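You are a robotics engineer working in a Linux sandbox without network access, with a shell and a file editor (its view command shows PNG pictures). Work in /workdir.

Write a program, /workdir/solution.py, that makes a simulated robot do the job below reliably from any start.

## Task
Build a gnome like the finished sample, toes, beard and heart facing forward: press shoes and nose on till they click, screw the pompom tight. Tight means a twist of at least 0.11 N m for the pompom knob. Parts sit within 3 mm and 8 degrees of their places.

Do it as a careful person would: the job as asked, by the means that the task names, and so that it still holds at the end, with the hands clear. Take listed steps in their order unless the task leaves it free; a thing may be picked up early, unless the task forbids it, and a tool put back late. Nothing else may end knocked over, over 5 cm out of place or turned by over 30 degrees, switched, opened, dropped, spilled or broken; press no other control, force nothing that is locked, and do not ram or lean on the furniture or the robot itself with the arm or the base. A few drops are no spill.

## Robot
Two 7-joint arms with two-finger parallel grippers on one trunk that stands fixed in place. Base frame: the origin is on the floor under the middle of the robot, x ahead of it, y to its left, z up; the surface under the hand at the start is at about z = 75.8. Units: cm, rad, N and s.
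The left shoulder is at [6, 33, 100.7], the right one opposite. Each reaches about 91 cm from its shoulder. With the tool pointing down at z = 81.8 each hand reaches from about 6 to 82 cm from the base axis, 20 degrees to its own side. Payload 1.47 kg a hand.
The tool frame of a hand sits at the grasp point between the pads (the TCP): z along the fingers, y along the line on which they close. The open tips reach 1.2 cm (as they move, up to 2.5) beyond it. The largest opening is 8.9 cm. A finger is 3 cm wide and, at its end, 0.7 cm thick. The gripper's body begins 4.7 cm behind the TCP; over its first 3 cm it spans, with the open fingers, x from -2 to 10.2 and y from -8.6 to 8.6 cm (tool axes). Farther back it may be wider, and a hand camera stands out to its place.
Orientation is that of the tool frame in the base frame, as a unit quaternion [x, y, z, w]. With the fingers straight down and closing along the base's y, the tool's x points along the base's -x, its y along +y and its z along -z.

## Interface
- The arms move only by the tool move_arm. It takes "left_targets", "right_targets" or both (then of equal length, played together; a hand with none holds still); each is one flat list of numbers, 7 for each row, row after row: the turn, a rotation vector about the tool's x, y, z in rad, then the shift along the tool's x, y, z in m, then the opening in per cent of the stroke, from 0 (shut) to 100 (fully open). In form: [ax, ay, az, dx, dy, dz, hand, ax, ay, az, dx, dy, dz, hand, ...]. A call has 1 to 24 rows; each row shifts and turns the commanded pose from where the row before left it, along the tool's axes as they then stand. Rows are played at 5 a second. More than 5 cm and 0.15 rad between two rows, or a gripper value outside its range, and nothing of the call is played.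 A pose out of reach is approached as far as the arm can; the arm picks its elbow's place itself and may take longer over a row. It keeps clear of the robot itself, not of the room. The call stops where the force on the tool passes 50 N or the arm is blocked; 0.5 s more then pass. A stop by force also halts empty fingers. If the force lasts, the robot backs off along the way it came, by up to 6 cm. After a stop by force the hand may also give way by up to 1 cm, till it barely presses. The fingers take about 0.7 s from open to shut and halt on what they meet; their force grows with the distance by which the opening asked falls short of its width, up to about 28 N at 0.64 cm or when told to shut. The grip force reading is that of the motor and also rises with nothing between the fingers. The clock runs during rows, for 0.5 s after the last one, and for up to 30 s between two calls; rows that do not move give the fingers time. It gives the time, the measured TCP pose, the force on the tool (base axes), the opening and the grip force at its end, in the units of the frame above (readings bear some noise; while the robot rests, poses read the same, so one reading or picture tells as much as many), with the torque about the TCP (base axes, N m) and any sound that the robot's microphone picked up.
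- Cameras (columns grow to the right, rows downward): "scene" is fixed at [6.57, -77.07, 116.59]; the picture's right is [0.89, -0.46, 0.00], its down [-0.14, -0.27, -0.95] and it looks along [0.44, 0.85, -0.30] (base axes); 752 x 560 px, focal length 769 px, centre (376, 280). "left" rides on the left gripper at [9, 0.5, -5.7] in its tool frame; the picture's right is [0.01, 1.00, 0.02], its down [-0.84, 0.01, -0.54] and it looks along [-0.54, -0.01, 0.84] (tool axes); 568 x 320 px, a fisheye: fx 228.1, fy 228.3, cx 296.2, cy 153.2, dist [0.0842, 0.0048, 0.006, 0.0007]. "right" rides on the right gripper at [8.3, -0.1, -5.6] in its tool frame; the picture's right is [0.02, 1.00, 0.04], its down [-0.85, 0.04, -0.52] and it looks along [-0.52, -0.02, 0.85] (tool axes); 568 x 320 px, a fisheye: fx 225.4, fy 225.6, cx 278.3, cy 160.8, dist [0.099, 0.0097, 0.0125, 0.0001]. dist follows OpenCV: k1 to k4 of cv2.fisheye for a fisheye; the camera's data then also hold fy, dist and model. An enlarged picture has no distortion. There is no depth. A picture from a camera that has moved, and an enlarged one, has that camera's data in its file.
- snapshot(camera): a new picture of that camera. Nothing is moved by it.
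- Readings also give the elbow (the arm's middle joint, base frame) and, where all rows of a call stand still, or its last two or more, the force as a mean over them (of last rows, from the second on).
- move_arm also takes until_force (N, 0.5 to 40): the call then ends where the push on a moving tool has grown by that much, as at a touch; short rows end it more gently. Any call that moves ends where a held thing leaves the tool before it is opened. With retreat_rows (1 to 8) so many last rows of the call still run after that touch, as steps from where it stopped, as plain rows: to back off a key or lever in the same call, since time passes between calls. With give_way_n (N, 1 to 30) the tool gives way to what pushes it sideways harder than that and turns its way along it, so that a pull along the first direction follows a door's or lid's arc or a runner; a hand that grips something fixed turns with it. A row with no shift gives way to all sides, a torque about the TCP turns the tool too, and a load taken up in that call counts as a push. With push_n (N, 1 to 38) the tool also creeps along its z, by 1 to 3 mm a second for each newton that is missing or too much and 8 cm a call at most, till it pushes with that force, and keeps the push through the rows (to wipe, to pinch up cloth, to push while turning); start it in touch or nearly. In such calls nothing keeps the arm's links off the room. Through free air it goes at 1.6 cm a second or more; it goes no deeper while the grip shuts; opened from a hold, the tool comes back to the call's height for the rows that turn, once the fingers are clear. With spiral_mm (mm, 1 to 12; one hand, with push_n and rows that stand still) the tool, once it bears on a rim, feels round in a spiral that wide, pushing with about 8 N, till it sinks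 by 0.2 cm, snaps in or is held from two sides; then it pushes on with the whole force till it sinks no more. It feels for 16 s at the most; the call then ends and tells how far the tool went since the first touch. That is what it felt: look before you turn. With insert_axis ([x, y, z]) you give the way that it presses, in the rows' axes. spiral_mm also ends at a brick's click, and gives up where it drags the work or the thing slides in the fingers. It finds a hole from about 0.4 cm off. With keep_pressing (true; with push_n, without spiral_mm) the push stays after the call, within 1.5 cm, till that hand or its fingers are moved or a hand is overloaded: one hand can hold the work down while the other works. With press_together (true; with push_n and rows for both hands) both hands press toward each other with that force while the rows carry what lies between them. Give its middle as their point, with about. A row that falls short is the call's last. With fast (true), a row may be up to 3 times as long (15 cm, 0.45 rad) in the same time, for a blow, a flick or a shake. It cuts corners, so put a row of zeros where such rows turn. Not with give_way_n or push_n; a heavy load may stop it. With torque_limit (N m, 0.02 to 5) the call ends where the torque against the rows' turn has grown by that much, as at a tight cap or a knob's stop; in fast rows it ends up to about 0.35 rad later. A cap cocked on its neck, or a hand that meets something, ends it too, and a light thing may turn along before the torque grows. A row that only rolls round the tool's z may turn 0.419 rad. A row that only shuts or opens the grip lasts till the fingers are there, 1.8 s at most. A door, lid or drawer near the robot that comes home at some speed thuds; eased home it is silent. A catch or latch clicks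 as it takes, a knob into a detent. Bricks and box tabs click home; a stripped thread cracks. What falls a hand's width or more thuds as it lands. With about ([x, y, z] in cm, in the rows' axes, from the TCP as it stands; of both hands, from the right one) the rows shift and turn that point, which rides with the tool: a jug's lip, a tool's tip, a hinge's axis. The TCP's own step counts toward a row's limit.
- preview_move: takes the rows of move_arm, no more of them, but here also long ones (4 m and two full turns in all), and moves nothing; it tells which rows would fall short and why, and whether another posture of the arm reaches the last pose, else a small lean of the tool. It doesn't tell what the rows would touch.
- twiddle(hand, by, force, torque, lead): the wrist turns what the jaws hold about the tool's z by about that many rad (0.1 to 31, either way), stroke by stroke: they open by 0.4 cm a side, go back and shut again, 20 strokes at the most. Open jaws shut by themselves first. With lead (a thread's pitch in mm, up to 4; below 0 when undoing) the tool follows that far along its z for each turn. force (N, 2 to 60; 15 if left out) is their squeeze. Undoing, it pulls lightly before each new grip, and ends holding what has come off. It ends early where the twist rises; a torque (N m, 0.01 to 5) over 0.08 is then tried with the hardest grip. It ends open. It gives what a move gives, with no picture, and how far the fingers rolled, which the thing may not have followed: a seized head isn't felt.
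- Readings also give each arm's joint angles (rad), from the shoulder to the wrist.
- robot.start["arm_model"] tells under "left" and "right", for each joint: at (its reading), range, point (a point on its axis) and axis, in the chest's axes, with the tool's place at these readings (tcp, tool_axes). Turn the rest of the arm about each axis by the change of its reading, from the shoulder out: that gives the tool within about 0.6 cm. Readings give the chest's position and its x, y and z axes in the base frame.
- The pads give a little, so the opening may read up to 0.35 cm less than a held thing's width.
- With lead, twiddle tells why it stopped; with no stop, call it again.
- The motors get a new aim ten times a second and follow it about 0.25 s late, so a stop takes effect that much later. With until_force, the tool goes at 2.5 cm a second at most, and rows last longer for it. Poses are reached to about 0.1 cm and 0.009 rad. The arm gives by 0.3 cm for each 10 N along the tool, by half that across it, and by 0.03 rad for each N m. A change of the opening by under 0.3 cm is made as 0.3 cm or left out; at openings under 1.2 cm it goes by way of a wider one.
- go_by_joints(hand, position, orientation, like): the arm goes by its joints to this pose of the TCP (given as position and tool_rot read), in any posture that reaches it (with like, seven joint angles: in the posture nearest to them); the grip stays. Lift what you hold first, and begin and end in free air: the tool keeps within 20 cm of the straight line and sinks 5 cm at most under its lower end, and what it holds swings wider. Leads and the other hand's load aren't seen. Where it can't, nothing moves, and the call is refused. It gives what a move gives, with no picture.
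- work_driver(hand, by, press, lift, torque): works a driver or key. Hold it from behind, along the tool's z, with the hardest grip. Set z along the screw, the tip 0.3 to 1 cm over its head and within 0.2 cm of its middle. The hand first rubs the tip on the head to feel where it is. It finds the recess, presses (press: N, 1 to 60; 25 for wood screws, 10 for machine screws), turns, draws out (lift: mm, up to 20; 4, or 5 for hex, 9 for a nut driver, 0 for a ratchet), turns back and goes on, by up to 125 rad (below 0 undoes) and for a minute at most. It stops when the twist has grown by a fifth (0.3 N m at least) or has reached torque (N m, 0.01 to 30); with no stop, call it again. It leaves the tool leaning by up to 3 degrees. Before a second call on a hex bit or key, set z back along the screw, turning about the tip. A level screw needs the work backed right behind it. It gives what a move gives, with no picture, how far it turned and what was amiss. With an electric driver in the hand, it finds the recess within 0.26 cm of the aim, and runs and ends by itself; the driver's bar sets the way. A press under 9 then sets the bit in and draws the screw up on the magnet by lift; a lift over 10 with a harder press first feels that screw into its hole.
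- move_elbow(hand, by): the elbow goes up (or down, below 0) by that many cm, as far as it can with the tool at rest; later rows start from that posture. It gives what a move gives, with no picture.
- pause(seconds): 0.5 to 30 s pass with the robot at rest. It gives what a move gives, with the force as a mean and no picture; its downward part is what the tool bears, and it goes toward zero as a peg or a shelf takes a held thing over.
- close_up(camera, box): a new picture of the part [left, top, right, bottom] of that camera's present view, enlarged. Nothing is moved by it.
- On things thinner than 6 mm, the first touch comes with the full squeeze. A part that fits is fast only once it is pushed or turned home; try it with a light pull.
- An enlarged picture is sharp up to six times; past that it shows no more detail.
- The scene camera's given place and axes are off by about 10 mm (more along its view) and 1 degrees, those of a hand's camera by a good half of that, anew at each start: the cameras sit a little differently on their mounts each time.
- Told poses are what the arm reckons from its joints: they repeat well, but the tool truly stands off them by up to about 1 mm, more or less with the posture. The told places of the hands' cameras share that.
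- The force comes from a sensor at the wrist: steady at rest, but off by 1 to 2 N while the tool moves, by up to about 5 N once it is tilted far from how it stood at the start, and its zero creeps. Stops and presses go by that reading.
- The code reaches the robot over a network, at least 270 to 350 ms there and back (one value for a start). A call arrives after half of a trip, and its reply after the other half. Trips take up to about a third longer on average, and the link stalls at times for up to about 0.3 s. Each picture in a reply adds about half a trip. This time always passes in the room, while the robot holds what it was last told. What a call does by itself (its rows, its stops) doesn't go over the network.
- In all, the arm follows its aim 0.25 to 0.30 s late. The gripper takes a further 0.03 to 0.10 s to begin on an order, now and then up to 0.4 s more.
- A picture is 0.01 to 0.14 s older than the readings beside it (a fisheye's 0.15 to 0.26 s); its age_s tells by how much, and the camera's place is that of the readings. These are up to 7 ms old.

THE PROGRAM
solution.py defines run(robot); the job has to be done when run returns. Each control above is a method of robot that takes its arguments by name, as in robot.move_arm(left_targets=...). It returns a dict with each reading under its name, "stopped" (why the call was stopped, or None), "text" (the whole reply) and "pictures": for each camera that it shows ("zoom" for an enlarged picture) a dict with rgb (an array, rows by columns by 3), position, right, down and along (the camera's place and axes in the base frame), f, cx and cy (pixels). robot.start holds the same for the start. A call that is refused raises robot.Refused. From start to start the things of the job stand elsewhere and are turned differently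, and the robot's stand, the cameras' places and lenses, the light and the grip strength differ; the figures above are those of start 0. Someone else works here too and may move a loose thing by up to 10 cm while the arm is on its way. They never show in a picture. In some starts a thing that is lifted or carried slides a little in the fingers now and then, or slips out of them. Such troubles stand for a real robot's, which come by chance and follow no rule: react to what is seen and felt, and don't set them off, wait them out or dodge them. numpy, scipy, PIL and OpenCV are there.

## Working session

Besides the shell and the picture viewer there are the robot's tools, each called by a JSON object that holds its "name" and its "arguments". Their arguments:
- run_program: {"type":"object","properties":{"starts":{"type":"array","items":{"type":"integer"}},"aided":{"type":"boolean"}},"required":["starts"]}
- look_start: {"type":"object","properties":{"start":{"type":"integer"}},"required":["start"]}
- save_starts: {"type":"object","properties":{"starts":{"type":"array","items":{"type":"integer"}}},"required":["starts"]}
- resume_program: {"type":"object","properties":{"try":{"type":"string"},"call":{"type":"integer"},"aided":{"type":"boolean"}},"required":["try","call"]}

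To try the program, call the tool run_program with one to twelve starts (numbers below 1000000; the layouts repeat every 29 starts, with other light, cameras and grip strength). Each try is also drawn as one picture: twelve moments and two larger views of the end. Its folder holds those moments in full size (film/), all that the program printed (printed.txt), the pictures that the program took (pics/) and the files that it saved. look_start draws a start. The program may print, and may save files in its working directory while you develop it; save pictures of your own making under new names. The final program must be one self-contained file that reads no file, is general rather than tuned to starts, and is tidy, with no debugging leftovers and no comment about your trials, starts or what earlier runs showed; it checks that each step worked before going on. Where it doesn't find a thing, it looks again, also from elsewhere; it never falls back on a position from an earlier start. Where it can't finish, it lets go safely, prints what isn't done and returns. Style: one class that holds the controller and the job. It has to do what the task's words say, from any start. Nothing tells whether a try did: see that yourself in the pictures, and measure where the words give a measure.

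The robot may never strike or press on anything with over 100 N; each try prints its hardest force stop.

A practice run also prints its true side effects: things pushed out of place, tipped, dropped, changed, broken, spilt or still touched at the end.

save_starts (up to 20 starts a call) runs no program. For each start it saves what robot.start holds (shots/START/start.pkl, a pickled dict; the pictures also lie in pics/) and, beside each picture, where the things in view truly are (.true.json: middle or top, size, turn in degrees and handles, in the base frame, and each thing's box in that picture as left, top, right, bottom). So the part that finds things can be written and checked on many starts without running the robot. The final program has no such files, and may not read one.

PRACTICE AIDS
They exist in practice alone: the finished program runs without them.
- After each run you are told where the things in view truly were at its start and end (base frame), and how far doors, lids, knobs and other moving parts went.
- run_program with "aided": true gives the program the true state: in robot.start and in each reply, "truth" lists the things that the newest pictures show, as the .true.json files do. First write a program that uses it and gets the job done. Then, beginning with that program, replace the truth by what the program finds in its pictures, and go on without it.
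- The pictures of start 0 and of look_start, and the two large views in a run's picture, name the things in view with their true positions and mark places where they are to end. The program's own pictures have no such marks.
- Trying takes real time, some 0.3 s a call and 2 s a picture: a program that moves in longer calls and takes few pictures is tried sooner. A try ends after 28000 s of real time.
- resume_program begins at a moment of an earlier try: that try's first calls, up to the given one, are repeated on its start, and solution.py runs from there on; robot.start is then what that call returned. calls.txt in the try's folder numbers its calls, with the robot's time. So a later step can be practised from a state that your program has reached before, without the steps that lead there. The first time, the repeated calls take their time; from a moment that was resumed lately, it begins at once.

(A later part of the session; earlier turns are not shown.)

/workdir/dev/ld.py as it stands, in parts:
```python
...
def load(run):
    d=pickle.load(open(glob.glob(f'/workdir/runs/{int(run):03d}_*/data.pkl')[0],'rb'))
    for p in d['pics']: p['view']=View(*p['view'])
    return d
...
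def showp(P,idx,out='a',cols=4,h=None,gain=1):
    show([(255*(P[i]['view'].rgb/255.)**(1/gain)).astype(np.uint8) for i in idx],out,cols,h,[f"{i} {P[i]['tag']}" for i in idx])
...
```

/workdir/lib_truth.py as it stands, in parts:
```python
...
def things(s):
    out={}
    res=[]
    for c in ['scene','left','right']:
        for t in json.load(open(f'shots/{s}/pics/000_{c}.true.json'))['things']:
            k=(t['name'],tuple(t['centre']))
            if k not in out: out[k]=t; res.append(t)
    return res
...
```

```bash
cd /workdir; wc -l dev/*.py; cat dev/core.py
```

```text
   16 dev/aid.py
   79 dev/base.py
   46 dev/cal1.py
   32 dev/cal2.py
   35 dev/cal3.py
  222 dev/core.py
  180 dev/ctl.py
   19 dev/e1.py
   28 dev/e2.py
   53 dev/e3.py
    4 dev/e4.py
   36 dev/ld.py
   38 dev/load.py
   14 dev/t_kin.py
  802 total
import numpy as np, pickle, cv2, time, os
from collections import namedtuple
from scipy.spatial.transform import Rotation
from scipy.optimize import least_squares
from scipy.sparse import coo_matrix
from scipy.sparse.csgraph import connected_components
np.set_printoptions(suppress=True,linewidth=200,precision=3)
HANDS = ("left", "right")
UP = np.array([0.0, 0.0, 1.0])
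rad = np.radians

def unit(v):
    v = np.asarray(v, float)
    return v / np.maximum(np.linalg.norm(v, axis=-1, keepdims=True), 1e-12)

def turn(vector):
    return Rotation.from_rotvec(vector).as_matrix()

def turn_of(matrix):
    return Rotation.from_matrix(matrix).as_rotvec()

def frame(position=(0, 0, 0), rotation=np.eye(3)):
    pose = np.eye(4)
    pose[:3, :3], pose[:3, 3] = rotation, position
    return pose

def shifted(pose, shift):
    return frame(shift) @ pose

def carry(pose, points):
    return np.asarray(points, float) @ pose[:3, :3].T + pose[:3, 3]

inverse = np.linalg.inv

def yawed(degrees):
    return turn([0, 0, rad(degrees)])

def pointing(heading, tilt=0.0, roll=0.0):
    return yawed(heading) @ turn([rad(roll), 0, 0]) @ turn([0, -rad(tilt), 0]) @ np.diag([-1.0, 1.0, -1.0])

def cross(a, b):
    return a[..., [1, 2, 0]] * b[..., [2, 0, 1]] - a[..., [2, 0, 1]] * b[..., [1, 2, 0]]

Arm = namedtuple("Arm", "at low high points axes tool side")

def read_arm(start, hand):
    model, chest = start["arm_model"][hand], np.array(start["chest position"])
    limits = np.array(model["range"])
    axes = Rotation.from_matrix(np.array(model["tool_axes"]).T).as_matrix()
    return Arm(np.array(model["at"]), limits[:, 0], limits[:, 1], model["point"] + chest, unit(model["axis"]),
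               frame(model["tcp"] + chest, axes), 1 if hand == "left" else -1)

def forward(arm, joints):
    joints = np.atleast_2d(joints)
    count = len(joints)
    rotation, shift = np.tile(np.eye(3), (count, 1, 1)), np.zeros((count, 3))
    points, axes = np.empty((count, 7, 3)), np.empty((count, 7, 3))
    for j in range(7):
        points[:, j], axes[:, j] = rotation @ arm.points[j] + shift, rotation @ arm.axes[j]
        skew, angle = np.cross(np.eye(3), arm.axes[j]), (joints[:, j] - arm.at[j])[:, None, None]
        rotation = rotation @ (np.eye(3) + np.sin(angle) * skew + (1 - np.cos(angle)) * (skew @ skew))
        shift = points[:, j] - rotation @ arm.points[j]
    tool = np.tile(np.eye(4), (count, 1, 1))
    tool[:, :3, :3], tool[:, :3, 3] = rotation @ arm.tool[:3, :3], rotation @ arm.tool[:3, 3] + shift
    return tool, points, axes

def solve_joints(arm, goals, joints, steps=30, relax=0.0):
    joints = np.array(joints, float)
    for step in range(steps + 1):
        tool, points, axes = forward(arm, joints)
        error = np.hstack([(goals[:, :3, 3] - tool[:, :3, 3]) / 30,
                           turn_of(goals[:, :3, :3] @ tool[:, :3, :3].transpose(0, 2, 1))])
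        miss = np.linalg.norm(error, axis=1)
        if step == steps:
            return joints, miss < 0.002
        jacobian = np.concatenate([cross(axes, tool[:, None, :3, 3] - points) / 30, axes], 2).transpose(0, 2, 1)
        drift = np.zeros_like(joints)
        if step < steps - 6:
            drift = relax * (np.maximum(arm.low + 0.5 - joints, 0) - np.maximum(joints - arm.high + 0.5, 0))
            drift[:, 2] -= 0.5 * relax * joints[:, 2]
            drift[:, 4] -= 0.1 * relax * joints[:, 4]
        gram = jacobian @ jacobian.transpose(0, 2, 1) + (0.0005 + 0.05 * miss)[:, None, None] * np.eye(6)
        wanted = error[..., None] - jacobian @ drift[..., None]
        change = drift + (jacobian.transpose(0, 2, 1) @ np.linalg.solve(gram, wanted))[..., 0]
        change /= np.maximum(np.abs(change).max(1, keepdims=True) / 0.5, 1)
        joints = np.clip(joints + change, arm.low + 0.02, arm.high - 0.02)

def comfort(arm, joints):
    """How far a posture is from joint limits and from the stretched arm, in rad."""
    return np.minimum(np.minimum(joints - arm.low, arm.high - joints).min(-1), joints[..., 3] - 0.4)

def posture_for(arm, goals):
    """Elbow-up joint angles for each tool pose, and whether they reach it."""
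    wrist = goals[:, :3, 3] - 24.7 * goals[:, :3, 2] - arm.points[0]
    joints = np.tile([0.0, 0.0, 0.0, 1.7, 0.0, 1.2, 0.0], (len(goals), 1))
    joints[:, 0] = -arm.side * np.arctan2(wrist[:, 1], wrist[:, 0])
    twist = forward(arm, joints)[0][:, :3, :3].transpose(0, 2, 1) @ goals[:, :3, :3]
    joints[:, 6] = -arm.side * np.arctan2(twist[:, 1, 0] - twist[:, 0, 1], twist[:, 0, 0] + twist[:, 1, 1])
    endless = arm._replace(low=np.r_[arm.low[:6], -99], high=np.r_[arm.high[:6], 99])
    joints = solve_joints(endless, goals, joints, 14, 0.5)[0]
    joints[:, 6] = (joints[:, 6] + np.pi) % (2 * np.pi) - np.pi
    return solve_joints(arm, goals, joints, 22, 0.6)

def fingertip(opening):
    """How far the fingertips reach beyond the TCP at this opening."""
    return np.sqrt(5.5 ** 2 - (opening / 2 - 0.894) ** 2) - 3.0

def hand_boxes(opening):
    """The hand as rounded boxes in the tool frame: centre, half sizes, radius."""
    tip, y = fingertip(opening), opening / 2
    boxes = [(0, 0, -7, 1.4, 4.4, 1.5, 0.8), (0, 0, -10.5, 1.9, 4.2, 1.5, 1), (0, 0, -14, 1.7, 3, 1.5, 2),
             (-4.4, 0, -10, 1.25, 1.4, 2, 0), (9.2, 0, -8.2, 0.2, 0.4, 0.2, 1.6), (6, 0, -10.7, 2, 0.3, 1, 0.5)]
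    for side in (-1, 1):
        boxes += [(0, side * (y + 0.33), tip - 1.9, 1.5, 0.33, 1.9, 0), (0, side * (y + 0.9), tip - 2.9, 0.85, 0.4, 2, 0),
                  (0, side * (y + 1), tip - 5.2, 0.7, 0.2, 0.6, 0.7), (0, side * (4.2 + 0.62 * y), -5.4 - 0.4 * y, 0.1, 0.8, 0.8, 0.8)]
    return np.array(boxes)

def arm_balls(tool, points, axes, side):
    """The arm's links as balls (x, y, z, radius), the wrist's first."""
    flange = [tool[:, :3, 3] - back * tool[:, :3, 2] for back in (17.5, 21, 24.7, 27)]
    centres = flange + [(flange[2] + points[:, 5]) / 2] + [points[:, 5] + side * k * axes[:, 4] for k in range(0, 31, 5)]
    centres += [points[:, 3], (points[:, 3] + points[:, 1]) / 2, points[:, 1], points[:, 1] - 11 * UP, points[:, 1] - 22 * UP]
    radii = [4.6, 4.3, 4.3, 4.3, 5.5] + [6] * 7 + [8] * 5
    return np.concatenate([np.stack(centres, 1), np.tile(radii, (len(tool), 1))[..., None]], 2)

def ball_gap(first, second):
    """The least gap between each set of balls in `first` and the balls in `second`."""
    gap = np.linalg.norm(first[:, :, None, :3] - second[..., None, :, :3], axis=-1)
    return (gap - first[:, :, None, 3] - second[..., None, :, 3]).min((1, 2), initial=99)

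def hand_gap(tool, opening, balls):
    """The least gap between the hand at each tool pose and the balls."""
    boxes = hand_boxes(opening).astype(np.float32)
    local = ((balls[..., :3] - tool[:, None, :3, 3]) @ tool[:, :3, :3]).astype(np.float32)
    gap = np.full(len(tool), 99.0)
    for box in boxes:
        outside = np.maximum(np.abs(local - box[:3]) - box[3:6], 0)
        gap = np.minimum(gap, (np.sqrt((outside ** 2).sum(-1)) - box[6] - balls[..., 3]).min(1, initial=99))
    return gap

def hand_low(tool, opening):
    """The height of the hand's lowest point at each tool pose."""
    boxes = hand_boxes(opening)
    return (tool[:, 2, 3:] + tool[:, 2, :3] @ boxes[:, :3].T - np.abs(tool[:, 2, :3]) @ boxes[:, 3:6].T - boxes[:, 6]).min(1)

View = namedtuple("View", "rgb pose f centre")

def project(view, points):
    local = (np.asarray(points, float) - view.pose[:3, 3]) @ view.pose[:3, :3]
    return local[..., :2] / np.maximum(local[..., 2:], 1e-3) * view.f + view.centre

def rays(view, pixels):
    flat = (np.asarray(pixels, float) - view.centre) / view.f
    return unit(np.concatenate([flat, np.ones(flat.shape[:-1] + (1,))], -1) @ view.pose[:3, :3].T)

def told_pose(picture):
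    axes = np.array([picture["right"], picture["down"], picture["along"]]).T
    return frame(picture["position"], Rotation.from_matrix(axes).as_matrix())

def nudge(values):
    return frame(values[3:6], turn(values[:3]))

def meet(origins, directions, track, count):
    """The point nearest to each bundle of rays."""
    across = np.eye(3) - directions[:, :, None] * directions[:, None, :]
    lhs, rhs = np.tile(1e-9 * np.eye(3), (count, 1, 1)), np.zeros((count, 3, 1))
    np.add.at(lhs, track, across)
    np.add.at(rhs, track, across @ origins[..., None])
    return np.linalg.solve(lhs, rhs)[..., 0]

def feature_tracks(views, table):
    sift = cv2.SIFT_create(1200, contrastThreshold=0.02, enable_precise_upscale=True)
    found = []
    for view in views:
        keys, codes = sift.detectAndCompute(cv2.cvtColor(view.rgb, cv2.COLOR_RGB2GRAY), None)
        found.append((np.array([k.pt for k in keys]).reshape(-1, 2), codes))
    first = np.cumsum([0] + [len(pixels) for pixels, _ in found])
    owner = np.repeat(np.arange(len(views)), np.diff(first))
    pixels = np.vstack([pixels for pixels, _ in found])
    sight = np.vstack([rays(view, pixels) for view, (pixels, _) in zip(views, found)])
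    origin = np.array([view.pose[:3, 3] for view in views])[owner]
    reach = (table - origin[:, 2]) / np.minimum(sight[:, 2], -1e-3)
    ground = origin + reach[:, None] * sight
    links = []
    for i in range(len(views)):
        for j in range(i):
            if min(len(found[i][0]), len(found[j][0])) < 2:
                continue
            pairs = cv2.BFMatcher().knnMatch(found[i][1], found[j][1], k=2)
            links += [(first[i] + a.queryIdx, first[j] + a.trainIdx) for a, b in pairs if a.distance < 0.75 * b.distance]
    links = np.array(links).reshape(-1, 2)
    links = links[(np.linalg.norm(ground[links[:, 0]] - ground[links[:, 1]], axis=1) < 4) & (reach[links].max(1) < 90)]
    graph = coo_matrix((np.ones(len(links)), links.T), shape=(len(owner),) * 2)
    label = connected_components(graph, directed=False)[1]
    size = np.bincount(label)
    distinct = np.bincount(np.unique(label * len(views) + owner) // len(views))
    keep = ((size >= 2) & (size == distinct))[label]
    return owner[keep], pixels[keep], np.unique(label[keep], return_inverse=True)[1]

def calibrate(views, table, verbose=False):
    owner, pixels, track = feature_tracks(views, table)
    count = track.max() + 1
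    focal, centre = np.array([v.f for v in views])[owner], np.array([v.centre for v in views])[owner]
    local = unit(np.c_[(pixels - centre) / focal[:, None], np.ones(len(owner))])
    spread = np.r_[[0.01] * 3, [0.5] * 3, np.tile([0.0007] * 3 + [0.04] * 3, len(views))]
    def misses(x):
        change = (x * spread).reshape(-1, 6)
        poses = np.array([v.pose @ nudge(change[0]) @ nudge(c) for v, c in zip(views, change[1:])])[owner]
        sight = (poses[:, :3, :3] @ local[..., None])[..., 0]
        points = meet(poses[:, :3, 3], sight, track, count)
        return (unit(points[track] - poses[:, :3, 3]) - sight) * focal[:, None], points
    x = np.zeros(len(spread))
    for scale in (8, 4, 2, 1, 0.6, 0.5, 0.5):
        miss = misses(x)[0]
        worst = np.zeros(count)
        np.maximum.at(worst, track, np.linalg.norm(miss, axis=1))
        weight = (1 / (1 + (worst / scale) ** 2) / max(scale, 0.5))[track, None]
        slope = np.array([((misses(x + 1e-3 * e)[0] - miss) * weight).ravel() / 1e-3 for e in np.eye(len(x))])
        H=slope @ slope.T + np.eye(len(x))
        x -= np.linalg.solve(H, slope @ (miss * weight).ravel() + x)
    if verbose: print('tracks',count,'good',(worst<1).sum(),np.bincount(owner[(worst<1)[track]]),'med',np.median(worst),'sd',np.sqrt(np.diag(np.linalg.inv(H)))[:6]*spread[:6]*[100,100,100,1,1,1],'x',x[:6]*spread[:6]*[100,100,100,1,1,1],'dev rms',np.sqrt(np.mean(x[6:]**2)))
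    return nudge(x[:6] * spread[:6]), misses(x)[1][worst < 1]
```

```bash
cd /workdir; cat dev/ctl.py; cat dev/aid.py; cat dev/ld.py; cat dev/e3.py; cat lib_truth.py
```

```text
FULL = 8.88
class Trouble(Exception):
    """A step did not go as planned."""

class Ctl:
    def __init__(self, robot):
        self.robot, self.state = robot, robot.start
        self.arm = {h: read_arm(robot.start, h) for h in HANDS}
        self.aim = {h: self.tool(h) for h in HANDS}
        self.opening = {h: FULL for h in HANDS}
        self.load = {h: np.zeros((0, 4)) for h in HANDS}
        self.lens = {h: robot.start["pictures"][h] for h in HANDS}
        self.mount = {h: inverse(self.tool(h)) @ told_pose(self.lens[h]) for h in HANDS}
        self.fix = {h: np.eye(4) for h in HANDS}
        self.table = 76.0
        self.ceiling = 101.0
        self.things = {}
        self.log, self.pics = [], []

    def tool(self, hand):
        return frame(self.state[hand + "_position"], Rotation.from_quat(self.state[hand + "_tool_rot"]).as_matrix())

    def joints(self, hand):
        return np.array(self.state[hand + "_joint angles"])

    def call(self, control, **arguments):
        self.state = getattr(self.robot, control)(**arguments)
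        self.log.append((control, arguments, {k: v for k, v in self.state.items() if k != 'pictures'}))
        return self.state

    def show(self, hand, tag=''):
        r=self.state
        extra=[l for l in r['text'].split('\n') if not l.startswith(('t:','left_','right_','chest','left joints','right joints'))]
        print(tag,'#%d'%(len(self.log)+len(self.pics)),r['t'],hand[0],np.array(r[hand+'_position']),'F',r[hand+'_contact_force'],'T',r[hand+'_ft_torque'],'w',r[hand+'_grip_width'],r[hand+'_grasp_force'],*extra)

    def resync(self, hand, slack=0.16):
        miss = inverse(self.aim[hand]) @ self.tool(hand)
        if np.linalg.norm(miss[:3, 3]) > slack or np.linalg.norm(turn_of(miss[:3, :3])) > 0.012:
            self.aim[hand] = self.tool(hand)

    def move(self, hand, goal, step=3.0, rest=1, opening=None, **options):
        """A straight move of the tool; tells whether it was stopped."""
        if opening is not None:
            self.opening[hand] = min(opening, FULL)
        begin, grip = self.aim[hand], 100 * self.opening[hand] / FULL
        shift, twist = goal[:3, 3] - begin[:3, 3], turn_of(begin[:3, :3].T @ goal[:3, :3])
        count = int(np.ceil(max(np.linalg.norm(shift) / step, np.linalg.norm(twist) / 0.12, 1e-6)))
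        rows = [[*twist / count, *(shift / count / 100) @ begin[:3, :3] @ turn(twist * k / count), grip] for k in range(count)]
        rows += [[0] * 6 + [grip]] * rest
        for first in range(0, len(rows), 24):
            targets = [float(value) for row in rows[first:first + 24] for value in row]
            if self.call("move_arm", **{hand + "_targets": targets}, **options)["stopped"]:
                self.aim[hand] = self.tool(hand)
                return True
        self.aim[hand] = goal
        self.resync(hand)
        return False

    def grip(self, hand, opening):
        self.move(hand, self.aim[hand], rest=0, opening=opening)
        return self.state[hand + "_grip_width"]

    def obstacles(self, without=()):
        return np.vstack([np.zeros((0, 4))] + [balls for name, balls in self.things.items() if name not in without])

    def body_balls(self, hand, joints):
        tool, points, axes = forward(self.arm[hand], joints)
        local = np.vstack([[(0, 0, -1, 3.5), (0, 4, -6, 4.5), (0, -4, -6, 4.5), (0, 0, -12, 6), (9, 0, -8, 2.5),
                            (0, 3.5, -1, 3), (0, -3.5, -1, 3)], self.load[hand]])
        centres = local[:, :3] @ tool[:, :3, :3].transpose(0, 2, 1) + tool[:, None, :3, 3]
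        own = np.concatenate([centres, np.tile(local[:, 3:], (len(tool), 1, 1))], 2)
        return tool, own, arm_balls(tool, points, axes, self.arm[hand].side)

    def clearance(self, hand, joints):
        tool, own, links = self.body_balls(hand, joints)
        other = HANDS[hand == "left"]
        neighbour = np.concatenate(self.body_balls(other, self.joints(other))[1:], 1)[0]
        balls = self.obstacles()
        rest = np.concatenate([own[:, 7:], links[:, :12]], 1)
        low = np.minimum(hand_low(tool, self.opening[hand]), (rest[..., 2] - rest[..., 3]).min(1))
        return np.min([hand_gap(tool, self.opening[hand], balls), ball_gap(rest, balls), low - self.ceiling,
                       ball_gap(np.concatenate([own, links], 1), neighbour), ball_gap(own, links[:, 12:])], 0)

    def route(self, hand, goal):
        """Joint-space way points to the goal posture that keep clear of everything."""
        arm, here = self.arm[hand], self.joints(hand)
        ends = np.maximum(np.minimum(self.clearance(hand, np.array([here, goal])) - 0.2, 2.5), -9)
        def clear(way):
            path = np.vstack([np.linspace(a, b, 2 + int(np.abs((b - a) * LEVER).sum() / 2.5)) for a, b in zip(way, way[1:])])
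            gone = np.cumsum(np.r_[0, np.abs(np.diff(path, axis=0) * LEVER).sum(1)])
            need = np.minimum(np.minimum(ends[0] + 0.05 * gone, ends[1] + 0.05 * (gone[-1] - gone)), 2.5)
            return bool((self.clearance(hand, path[::5]) >= need[::5]).all() and (self.clearance(hand, path) >= need).all())
        back = np.array([0, -1, 0, 0, 0, 0, 0])
        ways = [[here, goal]]
        for lift in (0.15, 0.3, 0.5):
            ways += [[here, (here + goal) / 2 + lift * back, goal], [here, here + lift * back, goal + lift * back, goal]]
        chance = np.random.default_rng(0)
        for _ in range(150):
            vias = [end + chance.uniform(0, 0.5) * back + chance.normal(0, 0.2, 7) for end in (here, goal)]
            ways.append([here, *np.clip(vias, arm.low + 0.1, arm.high - 0.1), goal])
        for way in ways:
            if clear(way):
                return way
        raise Trouble("no clear way for the %s arm" % hand)

    def travel(self, hand, goal, posture=None):
        arm = self.arm[hand]
        if posture is None:
            (posture,), (reached,) = posture_for(arm, goal[None])
            if not reached:
                raise Trouble("out of the %s arm's reach" % hand)
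        way = self.route(hand, posture)
        hops = [q for a, b in zip(way, way[1:]) for q in np.linspace(a, b, 2 + int(np.abs((b - a) * LEVER).sum() / 90))[1:]]
        poses = list(forward(arm, np.array(hops))[0][:-1]) + [goal]
        for pose, joints in zip(poses, hops):
            try:
                self.call("go_by_joints", hand=hand, position=pose[:3, 3].tolist(), like=joints.tolist(),
                          orientation=Rotation.from_matrix(pose[:3, :3]).as_quat().tolist())
            except self.robot.Refused as refusal:
                raise Trouble(str(refusal))
            self.aim[hand] = pose
            self.resync(hand)
            if np.abs(self.joints(hand)-joints).max()>0.1: print('posture differs',self.joints(hand),joints)
            if self.state["stopped"]:
                raise Trouble(self.state["stopped"])

    def camera(self, hand):
        return self.tool(hand) @ self.mount[hand] @ self.fix[hand]

    def picture(self, hand, box, tag=''):
        reply = self.robot.close_up(camera=hand, box=[float(edge) for edge in box])
        shot = reply["pictures"]["zoom"]
        self.truth = reply.get('truth')
        view = View(shot["rgb"], told_pose(shot) @ self.fix[hand], shot["f"], np.array([shot["cx"], shot["cy"]]) - 0.5)
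        self.pics.append(dict(view=tuple(view), tag=tag, hand=hand, tool={h:self.tool(h) for h in HANDS}, width={h:self.state[h+'_grip_width'] for h in HANDS}, told=told_pose(shot), t=self.state['t']))
        return view

    def look(self, hand, point, radius, tag=''):
        """An enlarged picture of the ball of that radius round the point."""
        lens, local = self.lens[hand], carry(inverse(self.camera(hand)), point)
        angle = np.arctan2(np.hypot(*local[:2]), local[2])
        bent = angle * np.polyval([*lens["dist"][::-1], 1], angle ** 2)
        middle = unit(local[:2]) * bent * lens["f"] + [lens["cx"], lens["cy"]]
        size = np.array(lens["rgb"].shape[1::-1])
        half = np.clip(lens["f"] * radius / np.linalg.norm(local), 30, 150)
        middle = np.clip(middle, half, size - half)
        return self.picture(hand, [*middle - half, *middle + half], tag)

    def viewpoint(self, hand, position, heading, slant, roll=0):
        """The tool pose that puts its camera at the position, looking `slant` degrees from straight down."""
        rotation = pointing(heading, slant - 32, roll)
        return frame(position - rotation @ self.mount[hand][:3, 3], rotation)

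    def park(self, hand):
        side = self.arm[hand].side
        self.travel(hand, frame([30, 44 * side, 112], pointing(-90 * side)))

    def survey(self):
        views = {}
        for hand in HANDS:
            self.park(hand)
        for hand in HANDS:
            side, views[hand] = self.arm[hand].side, []
            for x, y, z, heading, slant, roll in SURVEY:
                self.travel(hand, self.viewpoint(hand, np.array([x, side * y, z]), side * heading, slant, side * roll))
                lens = self.lens[hand]
                views[hand].append(self.picture(hand, [lens["cx"] - 140, lens["cy"] - 140, lens["cx"] + 140, lens["cy"] + 140], 'survey'))
            self.park(hand)
        clouds=[]
        for hand in HANDS:
            self.fix[hand], cloud = calibrate(views[hand], self.table, True)
            h,e=np.histogram(cloud[:,2],np.arange(74,79,0.05)); k=e[h.argmax()]; print('mat z',np.median(cloud[abs(cloud[:,2]-k)<0.2,2]))
        return views

    def save(self):
        pickle.dump({'pics':self.pics,'log':self.log,'start':self.robot.start,'fix':self.fix,'mount':self.mount},open('data.pkl','wb'))

LEVER = np.array([55, 55, 35, 45, 25, 28, 12])
SURVEY = [(38, 36, 115, -45, 30, 0), (36, 12, 112, 35, 42, 0), (47, 2, 116, 100, 10, 10), (45, 12, 117, 165, 0, 0),
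          (66, 10, 116, 180, 5, -15), (66, 34, 117, 200, 8, 15), (44, 38, 117, 190, 0, 0), (50, 28, 114, 265, 22, -10)]
def column(xy,z0,z1,r,step=None):
    z=np.linspace(z0,z1,max(1,int(np.ceil((z1-z0)/(step or r*0.7)))+1))
    return np.c_[np.tile(xy,(len(z),1)),z,np.full(len(z),r)]
def truth_things(c,T):
    out={}
    for t in T:
        if 'size' not in t: continue
        n=t['name']; xy=np.array(t['centre'][:2]); z=t['foot_top_z'][0]; a=rad(t['yaw'])
        key={'log slice base':'base','gnome body':'body','gnome beard':'beard','gnome hat':'hat','heart pick':'heart','gnome shoe':'shoe','gnome nose':'nose','pompom knob':'pompom','finished sample gnome':'sample','drying stand':'stand','sample sign':'sign'}.get(n)
        if key is None: continue
        if key=='shoe': key='shoe2' if 'shoe1' in out else 'shoe1'
        out[key]=t
        b={'base':column(xy,z,z+21,0.5),'body':column(xy,z+1,z+5,3),'beard':column(xy,z,z+5,3.5),'hat':np.vstack([column(xy,z+1,z+3,3),column(xy,z+5,z+8,1.7)]),'sample':np.vstack([column(xy,z,z+12,6.5),column(xy,z+14,z+21.5,2.5)]),'sign':column(xy,z,z,4.5)}.get(key)
        if b is not None: c.things[key]=b
    c.table=out['base']['foot_top_z'][0]; c.ceiling=c.table
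    return out
import sys; sys.path.insert(0,'/workdir'); sys.path.insert(0,'/workdir/dev')
from core import *
import glob
from mont import mont
def load(run):
    d=pickle.load(open(glob.glob(f'/workdir/runs/{int(run):03d}_*/data.pkl')[0],'rb'))
    for p in d['pics']: p['view']=View(*p['view'])
    return d
def show(ims,out='a',cols=4,h=None,labels=None):
    o=[]
    for k,im in enumerate(ims):
        im=np.ascontiguousarray(im[...,::-1]).copy()
        if labels is not None: cv2.putText(im,str(labels[k]),(4,18),0,0.6,(0,255,0),2)
        o.append(im)
    mont(o,f'/workdir/pics/{out}.png',cols,h)
def showp(P,idx,out='a',cols=4,h=None,gain=1):
    show([(255*(P[i]['view'].rgb/255.)**(1/gain)).astype(np.uint8) for i in idx],out,cols,h,[f"{i} {P[i]['tag']}" for i in idx])
def rect(view,o,a,b,ra,rb,ppc=30,grid=1.0,gain=1.0):
    u=np.arange(ra[0],ra[1],1/ppc); v=np.arange(rb[1],rb[0],-1/ppc)
    X=np.array(o)+u[None,:,None]*np.array(a)+v[:,None,None]*np.array(b)
    uv=project(view,X).astype(np.float32)
    im=cv2.remap(view.rgb,uv[...,0],uv[...,1],cv2.INTER_CUBIC)
    im=(255*(im/255.)**(1/gain)).astype(np.uint8)
    if grid:
        ov=im.copy()
        for k in np.arange(np.ceil(ra[0]/grid),ra[1]/grid):
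            x=int(round((k*grid-ra[0])*ppc)); cv2.line(ov,(x,0),(x,len(v)),(0,255,255) if k else (255,0,0),1)
        for k in np.arange(np.ceil(rb[0]/grid),rb[1]/grid):
            y=int(round((rb[1]-k*grid)*ppc)); cv2.line(ov,(0,y),(len(u),y),(0,255,255) if k else (255,0,0),1)
        im=cv2.addWeighted(im,0.75,ov,0.25,0)
        st=max(1,int(np.ceil(34/(ppc*grid))))
        for k in np.arange(np.ceil(ra[0]/grid),ra[1]/grid):
            if k%st==0: cv2.putText(im,'%g'%round(k*grid,2),(int((k*grid-ra[0])*ppc)-6,len(v)-4),0,0.4,(255,255,0),1)
        for k in np.arange(np.ceil(rb[0]/grid),rb[1]/grid):
            if k%st==0: cv2.putText(im,'%g'%round(k*grid,2),(0,int((rb[1]-k*grid)*ppc)+4),0,0.4,(255,255,0),1)
    return im
def run(robot):
    c=Ctl(robot)
    try:
        c.survey()
        T=truth_things(c,robot.start['truth'])
        z=c.table
        def view(h,P,dist,az,el,r,tag):
            P=np.array(P,float); R=pointing(az,el-32); ax=R@c.mount[h][:3,2]
            try: c.travel(h,c.viewpoint(h,P-dist*ax,az,el))
            except Trouble as e: print(tag,e); return
            c.look(h,P,r,tag)
        def at(n,dz): return [*T[n]['centre'][:2],z+dz]
        view('right',at('base',1.8),38,180,2,8,'base')
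        view('right',at('base',1.8),22,20,55,8,'base'); c.look('right',at('base',1.8)+np.array([-2.4,-3.2,0.5]),3,'pegs')
        view('right',at('base',20.5),17,20,88,2,'tip')
        view('right',at('body',3.3),20,10,70,4.5,'body')
        view('right',at('hat',4.4),20,30,70,5.5,'hat')
        view('right',at('shoe1',1),18,180,2,2.5,'shoe')
        view('right',at('shoe1',1),18,0,65,2.5,'shoe')
        c.park('right')
        view('left',at('heart',1),24,180,2,7,'heart')
        view('left',at('beard',7),22,180,2,7,'beard')
        view('left',at('beard',7),20,0,78,5,'beard')
        view('left',at('sample',10),32,20,80,13,'sample')
        view('left',at('sample',2),26,20,50,8,'sample')
        c.park('left')
        # pick and show
        def pick(h,n,dz,w,az,off=(0,0)):
            P=np.array(at(n,dz)); P[:2]+=off
            g=frame(P+UP*fingertip(w),pointing(az)); keep=c.things.pop(n,None)
            c.grip(h,min(w+2,FULL)); c.travel(h,shifted(g,[0,0,10])); c.look(h,P,5,n+' hover')
            c.move(h,g); c.grip(h,0); c.show(h,n); c.move(h,shifted(g,[0,0,12])); c.show(h,'lifted')
            c.look(h,carry(c.tool(h),[0,0,2.5]),4,n+' own')
            return g,keep
        def present(h,n,r,zc):
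            o=HANDS[h=='left']; sd=c.arm[h].side
            Q=np.array([42,4*sd,112.])
            for tilt,az2,el in ((90,0,90),(90,None,90)):
                g=frame(Q,pointing(-90*sd,88,0)@turn([0,0,np.pi]))
                if az2 is None: 
                    c.park(o); g=frame(Q,pointing(0,0,0)@turn([0,0,np.pi]))
                c.travel(h,g); P=carry(g,[0,0,zc])
                view(o,P,19,90*sd,el,r,n+' shown')
            c.park(o)
        for h,n,dz,w,az,r,zc,off in (('right','shoe1',0.4,2.5,178+90,2.6,2,(0,0.6)),('right','nose',0.6,2.2,100,2,2,(0,0)),('left','pompom',0.9,3,150,2.3,2,(0,0)),('right','hat',6.8,2.6,120,6,4.5,(0,0)),('right','body',4.6,5.5,180,5,4,(0,0)),('left','beard',7.8,5.0,184,5,3.5,(1.0,0.07))):
            g,keep=pick(h,n,dz,w,az,off)
            try: present(h,n,r,zc)
            except Trouble as e: print(n,e)
            if n=='beard': view('right',at('beard',7),24,60,65,4,'post'); c.park('right')
            c.travel(h,shifted(g,[0,0,12])); c.move(h,shifted(g,[0,0,1.5])); c.move(h,shifted(g,[0,0,-0.1]),until_force=4); c.show(h,'down'); c.grip(h,min(w+2,FULL)); c.move(h,shifted(g,[0,0,12]))
            if keep is not None: c.things[n]=keep
            c.park(h)
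    finally: c.save()
import json,pickle,numpy as np
def things(s):
    out={}
    res=[]
    for c in ['scene','left','right']:
        for t in json.load(open(f'shots/{s}/pics/000_{c}.true.json'))['things']:
            k=(t['name'],tuple(t['centre']))
            if k not in out: out[k]=t; res.append(t)
    return res
def start(s): return pickle.load(open(f'shots/{s}/start.pkl','rb'))
```

View /workdir/start0/pics/000_scene.png

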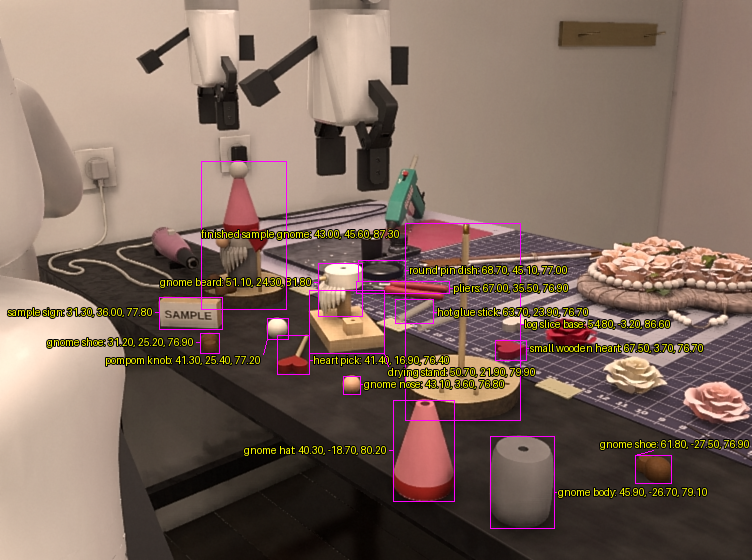

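```bash
cd /workdir; head -30 all.txt; ls runs; python -c "
from lib_truth import *
for t in things(0): print(t)
"; cat mont.py
```

```text
--- 0 [37.83, 37.71, 106.56] [38.65, -6.37, 105.14] [  6.57 -77.07 116.59] [ 0.4386  0.8477 -0.2985] [0.01, 0.0, 100.69]
   log slice base         [54.8, -3.2, 86.6] [14.0, 14.0, 21.4] -36.0 0 [75.8, 97.3]
   gnome body             [45.9, -26.7, 79.1] [5.6, 5.6, 6.6] 22.0 0 [75.8, 82.4]
   gnome beard            [51.1, 24.3, 81.8] [7.0, 6.9, 6.8] -86.0 90 [78.3, 85.2]
   gnome hat              [40.3, -18.7, 80.2] [5.8, 5.8, 8.8] 97.0 0 [75.8, 84.6]
   heart pick             [41.4, 16.9, 76.4] [4.0, 1.2, 11.9] -32.0 90 [75.8, 77.0]
   gnome shoe             [61.8, -27.5, 76.9] [2.5, 3.8, 2.1] 178.0 0 [75.8, 77.9]
   gnome shoe             [31.2, 25.2, 76.9] [2.5, 3.8, 2.1] -10.0 0 [75.8, 77.9]
   gnome nose             [43.1, 3.6, 76.8] [2.2, 2.2, 2.0] -110.0 0 [75.8, 77.8]
   pompom knob            [41.3, 25.4, 77.2] [3.0, 3.0, 2.8] -176.0 0 [75.8, 78.6]
   finished sample gnome  [43.0, 45.6, 87.3] [14.5, 14.0, 23.0] -71.0 0 [75.8, 98.8]
   sample sign            [31.3, 36.0, 77.8] [9.0, 2.2, 4.0] -33.0 0 [75.8, 79.8]
   drying stand           [50.7, 21.9, 79.9] [13.0, 8.0, 8.2] -100.0 0 [75.8, 84.0]
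   small wooden heart     [67.5, 3.7, 76.7] [4.5, 4.1, 1.2] 62.0 0 [76.1, 77.3]
   hot glue stick         [63.7, 23.9, 76.7] [1.1, 1.1, 10.0] 120.0 90 [76.1, 77.3]
   pliers                 [67.0, 35.5, 76.9] [17.3, 4.0, 1.6] 137.0 1 [76.0, 77.8]
   round pin dish         [68.7, 45.1, 77.0] [8.7, 8.5, 1.6] 107.0 0 [76.1, 77.8]
--- 1 [36.74, 13.58, 110.69] [38.67, -25.41, 107.23] [  5.94  74.   128.35] [ 0.3692 -0.7831 -0.5004] [-0.01, -0.01, 100.69]
   log slice base         [55.2, -9.2, 86.0] [14.0, 14.0, 21.4] -81.0 0 [75.2, 96.7]
   gnome body             [41.5, -38.0, 78.5] [5.6, 5.6, 6.6] -20.0 0 [75.2, 81.8]
   gnome beard            [57.4, 12.4, 81.2] [7.0, 6.9, 6.8] -97.0 90 [77.7, 84.6]
   gnome hat              [56.6, -27.3, 79.7] [5.8, 5.8, 8.8] -9.0 0 [75.3, 84.1]
   heart pick             [42.4, -11.0, 75.8] [4.0, 1.2, 11.9] 164.0 90 [75.2, 76.4]
   gnome shoe             [51.7, -22.5, 76.3] [2.5, 3.8, 2.1] 14.0 0 [75.3, 77.4]
   gnome shoe             [40.1, -26.8, 76.3] [2.5, 3.8, 2.1] -145.0 0 [75.3, 77.4]
   gnome nose             [46.5, 20.2, 76.3] [2.2, 2.2, 2.0] -41.0 0 [75.2, 77.3]
   pompom knob            [44.8, 9.8, 76.6] [3.0, 3.0, 2.8] 40.0 0 [75.3, 78.0]
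   sample sign            [37.6, 32.4, 77.2] [9.0, 2.2, 4.0] -87.0 0 [75.2, 79.2]
   drying stand           [56.8, 9.9, 79.3] [13.0, 8.0, 8.2] -105.0 0 [75.2, 83.4]
   finished sample gnome  [51.9, 36.9, 86.8] [14.5, 14.0, 23.0] -86.0 0 [75.2, 98.3]
003_start0
004_start0
005_start29
006_start0
007_start136
007_start162
007_start33
007_start37
007_start68
007_start98
{'name': 'log slice base', 'centre': [54.8, -3.2, 86.6], 'size': [14.0, 14.0, 21.4], 'yaw': -36.0, 'tilt': 0, 'foot_top_z': [75.8, 97.3], 'box': [405, 223, 520, 420]}
{'name': 'gnome body', 'centre': [45.9, -26.7, 79.1], 'size': [5.6, 5.6, 6.6], 'yaw': 22.0, 'tilt': 0, 'foot_top_z': [75.8, 82.4], 'box': [490, 436, 554, 528]}
{'name': 'gnome beard', 'centre': [51.1, 24.3, 81.8], 'size': [7.0, 6.9, 6.8], 'yaw': -86.0, 'tilt': 90, 'foot_top_z': [78.3, 85.2], 'box': [318, 263, 362, 316]}
{'name': 'gnome hat', 'centre': [40.3, -18.7, 80.2], 'size': [5.8, 5.8, 8.8], 'yaw': 97.0, 'tilt': 0, 'foot_top_z': [75.8, 84.6], 'box': [393, 400, 454, 501]}
{'name': 'heart pick', 'centre': [41.4, 16.9, 76.4], 'size': [4.0, 1.2, 11.9], 'yaw': -32.0, 'tilt': 90, 'foot_top_z': [75.8, 77.0], 'box': [277, 335, 309, 374]}
{'name': 'gnome shoe', 'centre': [61.8, -27.5, 76.9], 'size': [2.5, 3.8, 2.1], 'yaw': 178.0, 'tilt': 0, 'foot_top_z': [75.8, 77.9], 'box': [635, 455, 671, 483]}
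{'name': 'gnome shoe', 'centre': [31.2, 25.2, 76.9], 'size': [2.5, 3.8, 2.1], 'yaw': -10.0, 'tilt': 0, 'foot_top_z': [75.8, 77.9], 'box': [200, 333, 219, 353]}
{'name': 'gnome nose', 'centre': [43.1, 3.6, 76.8], 'size': [2.2, 2.2, 2.0], 'yaw': -110.0, 'tilt': 0, 'foot_top_z': [75.8, 77.8], 'box': [343, 376, 360, 394]}
{'name': 'pompom knob', 'centre': [41.3, 25.4, 77.2], 'size': [3.0, 3.0, 2.8], 'yaw': -176.0, 'tilt': 0, 'foot_top_z': [75.8, 78.6], 'box': [267, 318, 288, 339]}
{'name': 'finished sample gnome', 'centre': [43.0, 45.6, 87.3], 'size': [14.5, 14.0, 23.0], 'yaw': -71.0, 'tilt': 0, 'foot_top_z': [75.8, 98.8], 'box': [201, 161, 286, 309]}
{'name': 'sample sign', 'centre': [31.3, 36.0, 77.8], 'size': [9.0, 2.2, 4.0], 'yaw': -33.0, 'tilt': 0, 'foot_top_z': [75.8, 79.8], 'box': [159, 297, 222, 329]}
{'name': 'drying stand', 'centre': [50.7, 21.9, 79.9], 'size': [13.0, 8.0, 8.2], 'yaw': -100.0, 'tilt': 0, 'foot_top_z': [75.8, 84.0], 'box': [309, 290, 384, 353]}
{'name': 'small wooden heart', 'centre': [67.5, 3.7, 76.7], 'size': [4.5, 4.1, 1.2], 'yaw': 62.0, 'tilt': 0, 'foot_top_z': [76.1, 77.3], 'box': [495, 340, 526, 360]}
{'name': 'hot glue stick', 'centre': [63.7, 23.9, 76.7], 'size': [1.1, 1.1, 10.0], 'yaw': 120.0, 'tilt': 90, 'foot_top_z': [76.1, 77.3], 'box': [395, 299, 433, 323]}
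{'name': 'pliers', 'centre': [67.0, 35.5, 76.9], 'size': [17.3, 4.0, 1.6], 'yaw': 137.0, 'tilt': 1, 'foot_top_z': [76.0, 77.8], 'handles': [[69.4, 32.2, 76.8]], 'box': [356, 281, 449, 293]}
{'name': 'round pin dish', 'centre': [68.7, 45.1, 77.0], 'size': [8.7, 8.5, 1.6], 'yaw': 107.0, 'tilt': 0, 'foot_top_z': [76.1, 77.8], 'box': [358, 260, 405, 281]}
import sys,cv2,numpy as np,glob,os
def mont(files,out,cols=3,h=None,label=True):
    ims=[]
    for f in files:
        im=cv2.imread(f) if isinstance(f,str) else f
        if h: im=cv2.resize(im,(int(im.shape[1]*h/im.shape[0]),h),interpolation=cv2.INTER_AREA)
        if label and isinstance(f,str): cv2.putText(im,os.path.basename(f)[:-4],(4,14),0,0.5,(0,255,0),1)
        ims.append(im)
    H=max(i.shape[0] for i in ims); W=max(i.shape[1] for i in ims)
    rows=(len(ims)+cols-1)//cols
    o=np.zeros((rows*H,cols*W,3),np.uint8)
    for k,i in enumerate(ims): o[k//cols*H:k//cols*H+i.shape[0],k%cols*W:k%cols*W+i.shape[1]]=i
    cv2.imwrite(out,o)
if __name__=='__main__':
    mont(sys.argv[4:],sys.argv[1],int(sys.argv[2]),int(sys.argv[3]) or None)
```

```bash
cd /workdir; python - <<'E'
import re
s=open('dev/ld.py').read()
s=s.replace("def load(run):\n    d=pickle.load(open(glob.glob(f'/workdir/runs/{int(run):03d}_*/data.pkl')[0],'rb'))","def load(run,start='*'):\n    d=pickle.load(open(glob.glob(f'/workdir/runs/{int(run):03d}_start{start}/data.pkl')[0],'rb'))")
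open('dev/ld.py','w').write(s)
E
python - <<'E'
import sys; sys.path.insert(0,'dev')
from ld import *
d=load(6); P=d['pics']
showp(P,[16,17,18,19,22,23,24,25],'a',4,480,1.3)
print([(i,p['tag']) for i,p in enumerate(P)][16:])
E
```

```text
[(16, 'base'), (17, 'base'), (18, 'pegs'), (19, 'tip'), (20, 'shoe'), (21, 'shoe'), (22, 'heart'), (23, 'beard'), (24, 'sample'), (25, 'shoe1 hover'), (26, 'shoe1 own'), (27, 'shoe1 shown'), (28, 'shoe1 shown'), (29, 'nose hover'), (30, 'nose own'), (31, 'nose shown'), (32, 'nose shown'), (33, 'pompom hover'), (34, 'pompom own'), (35, 'pompom shown'), (36, 'pompom shown'), (37, 'hat hover'), (38, 'hat own'), (39, 'hat shown'), (40, 'hat shown'), (41, 'body hover'), (42, 'body own'), (43, 'body shown'), (44, 'body shown'), (45, 'beard hover'), (46, 'beard own'), (47, 'beard shown'), (48, 'beard shown')]
```

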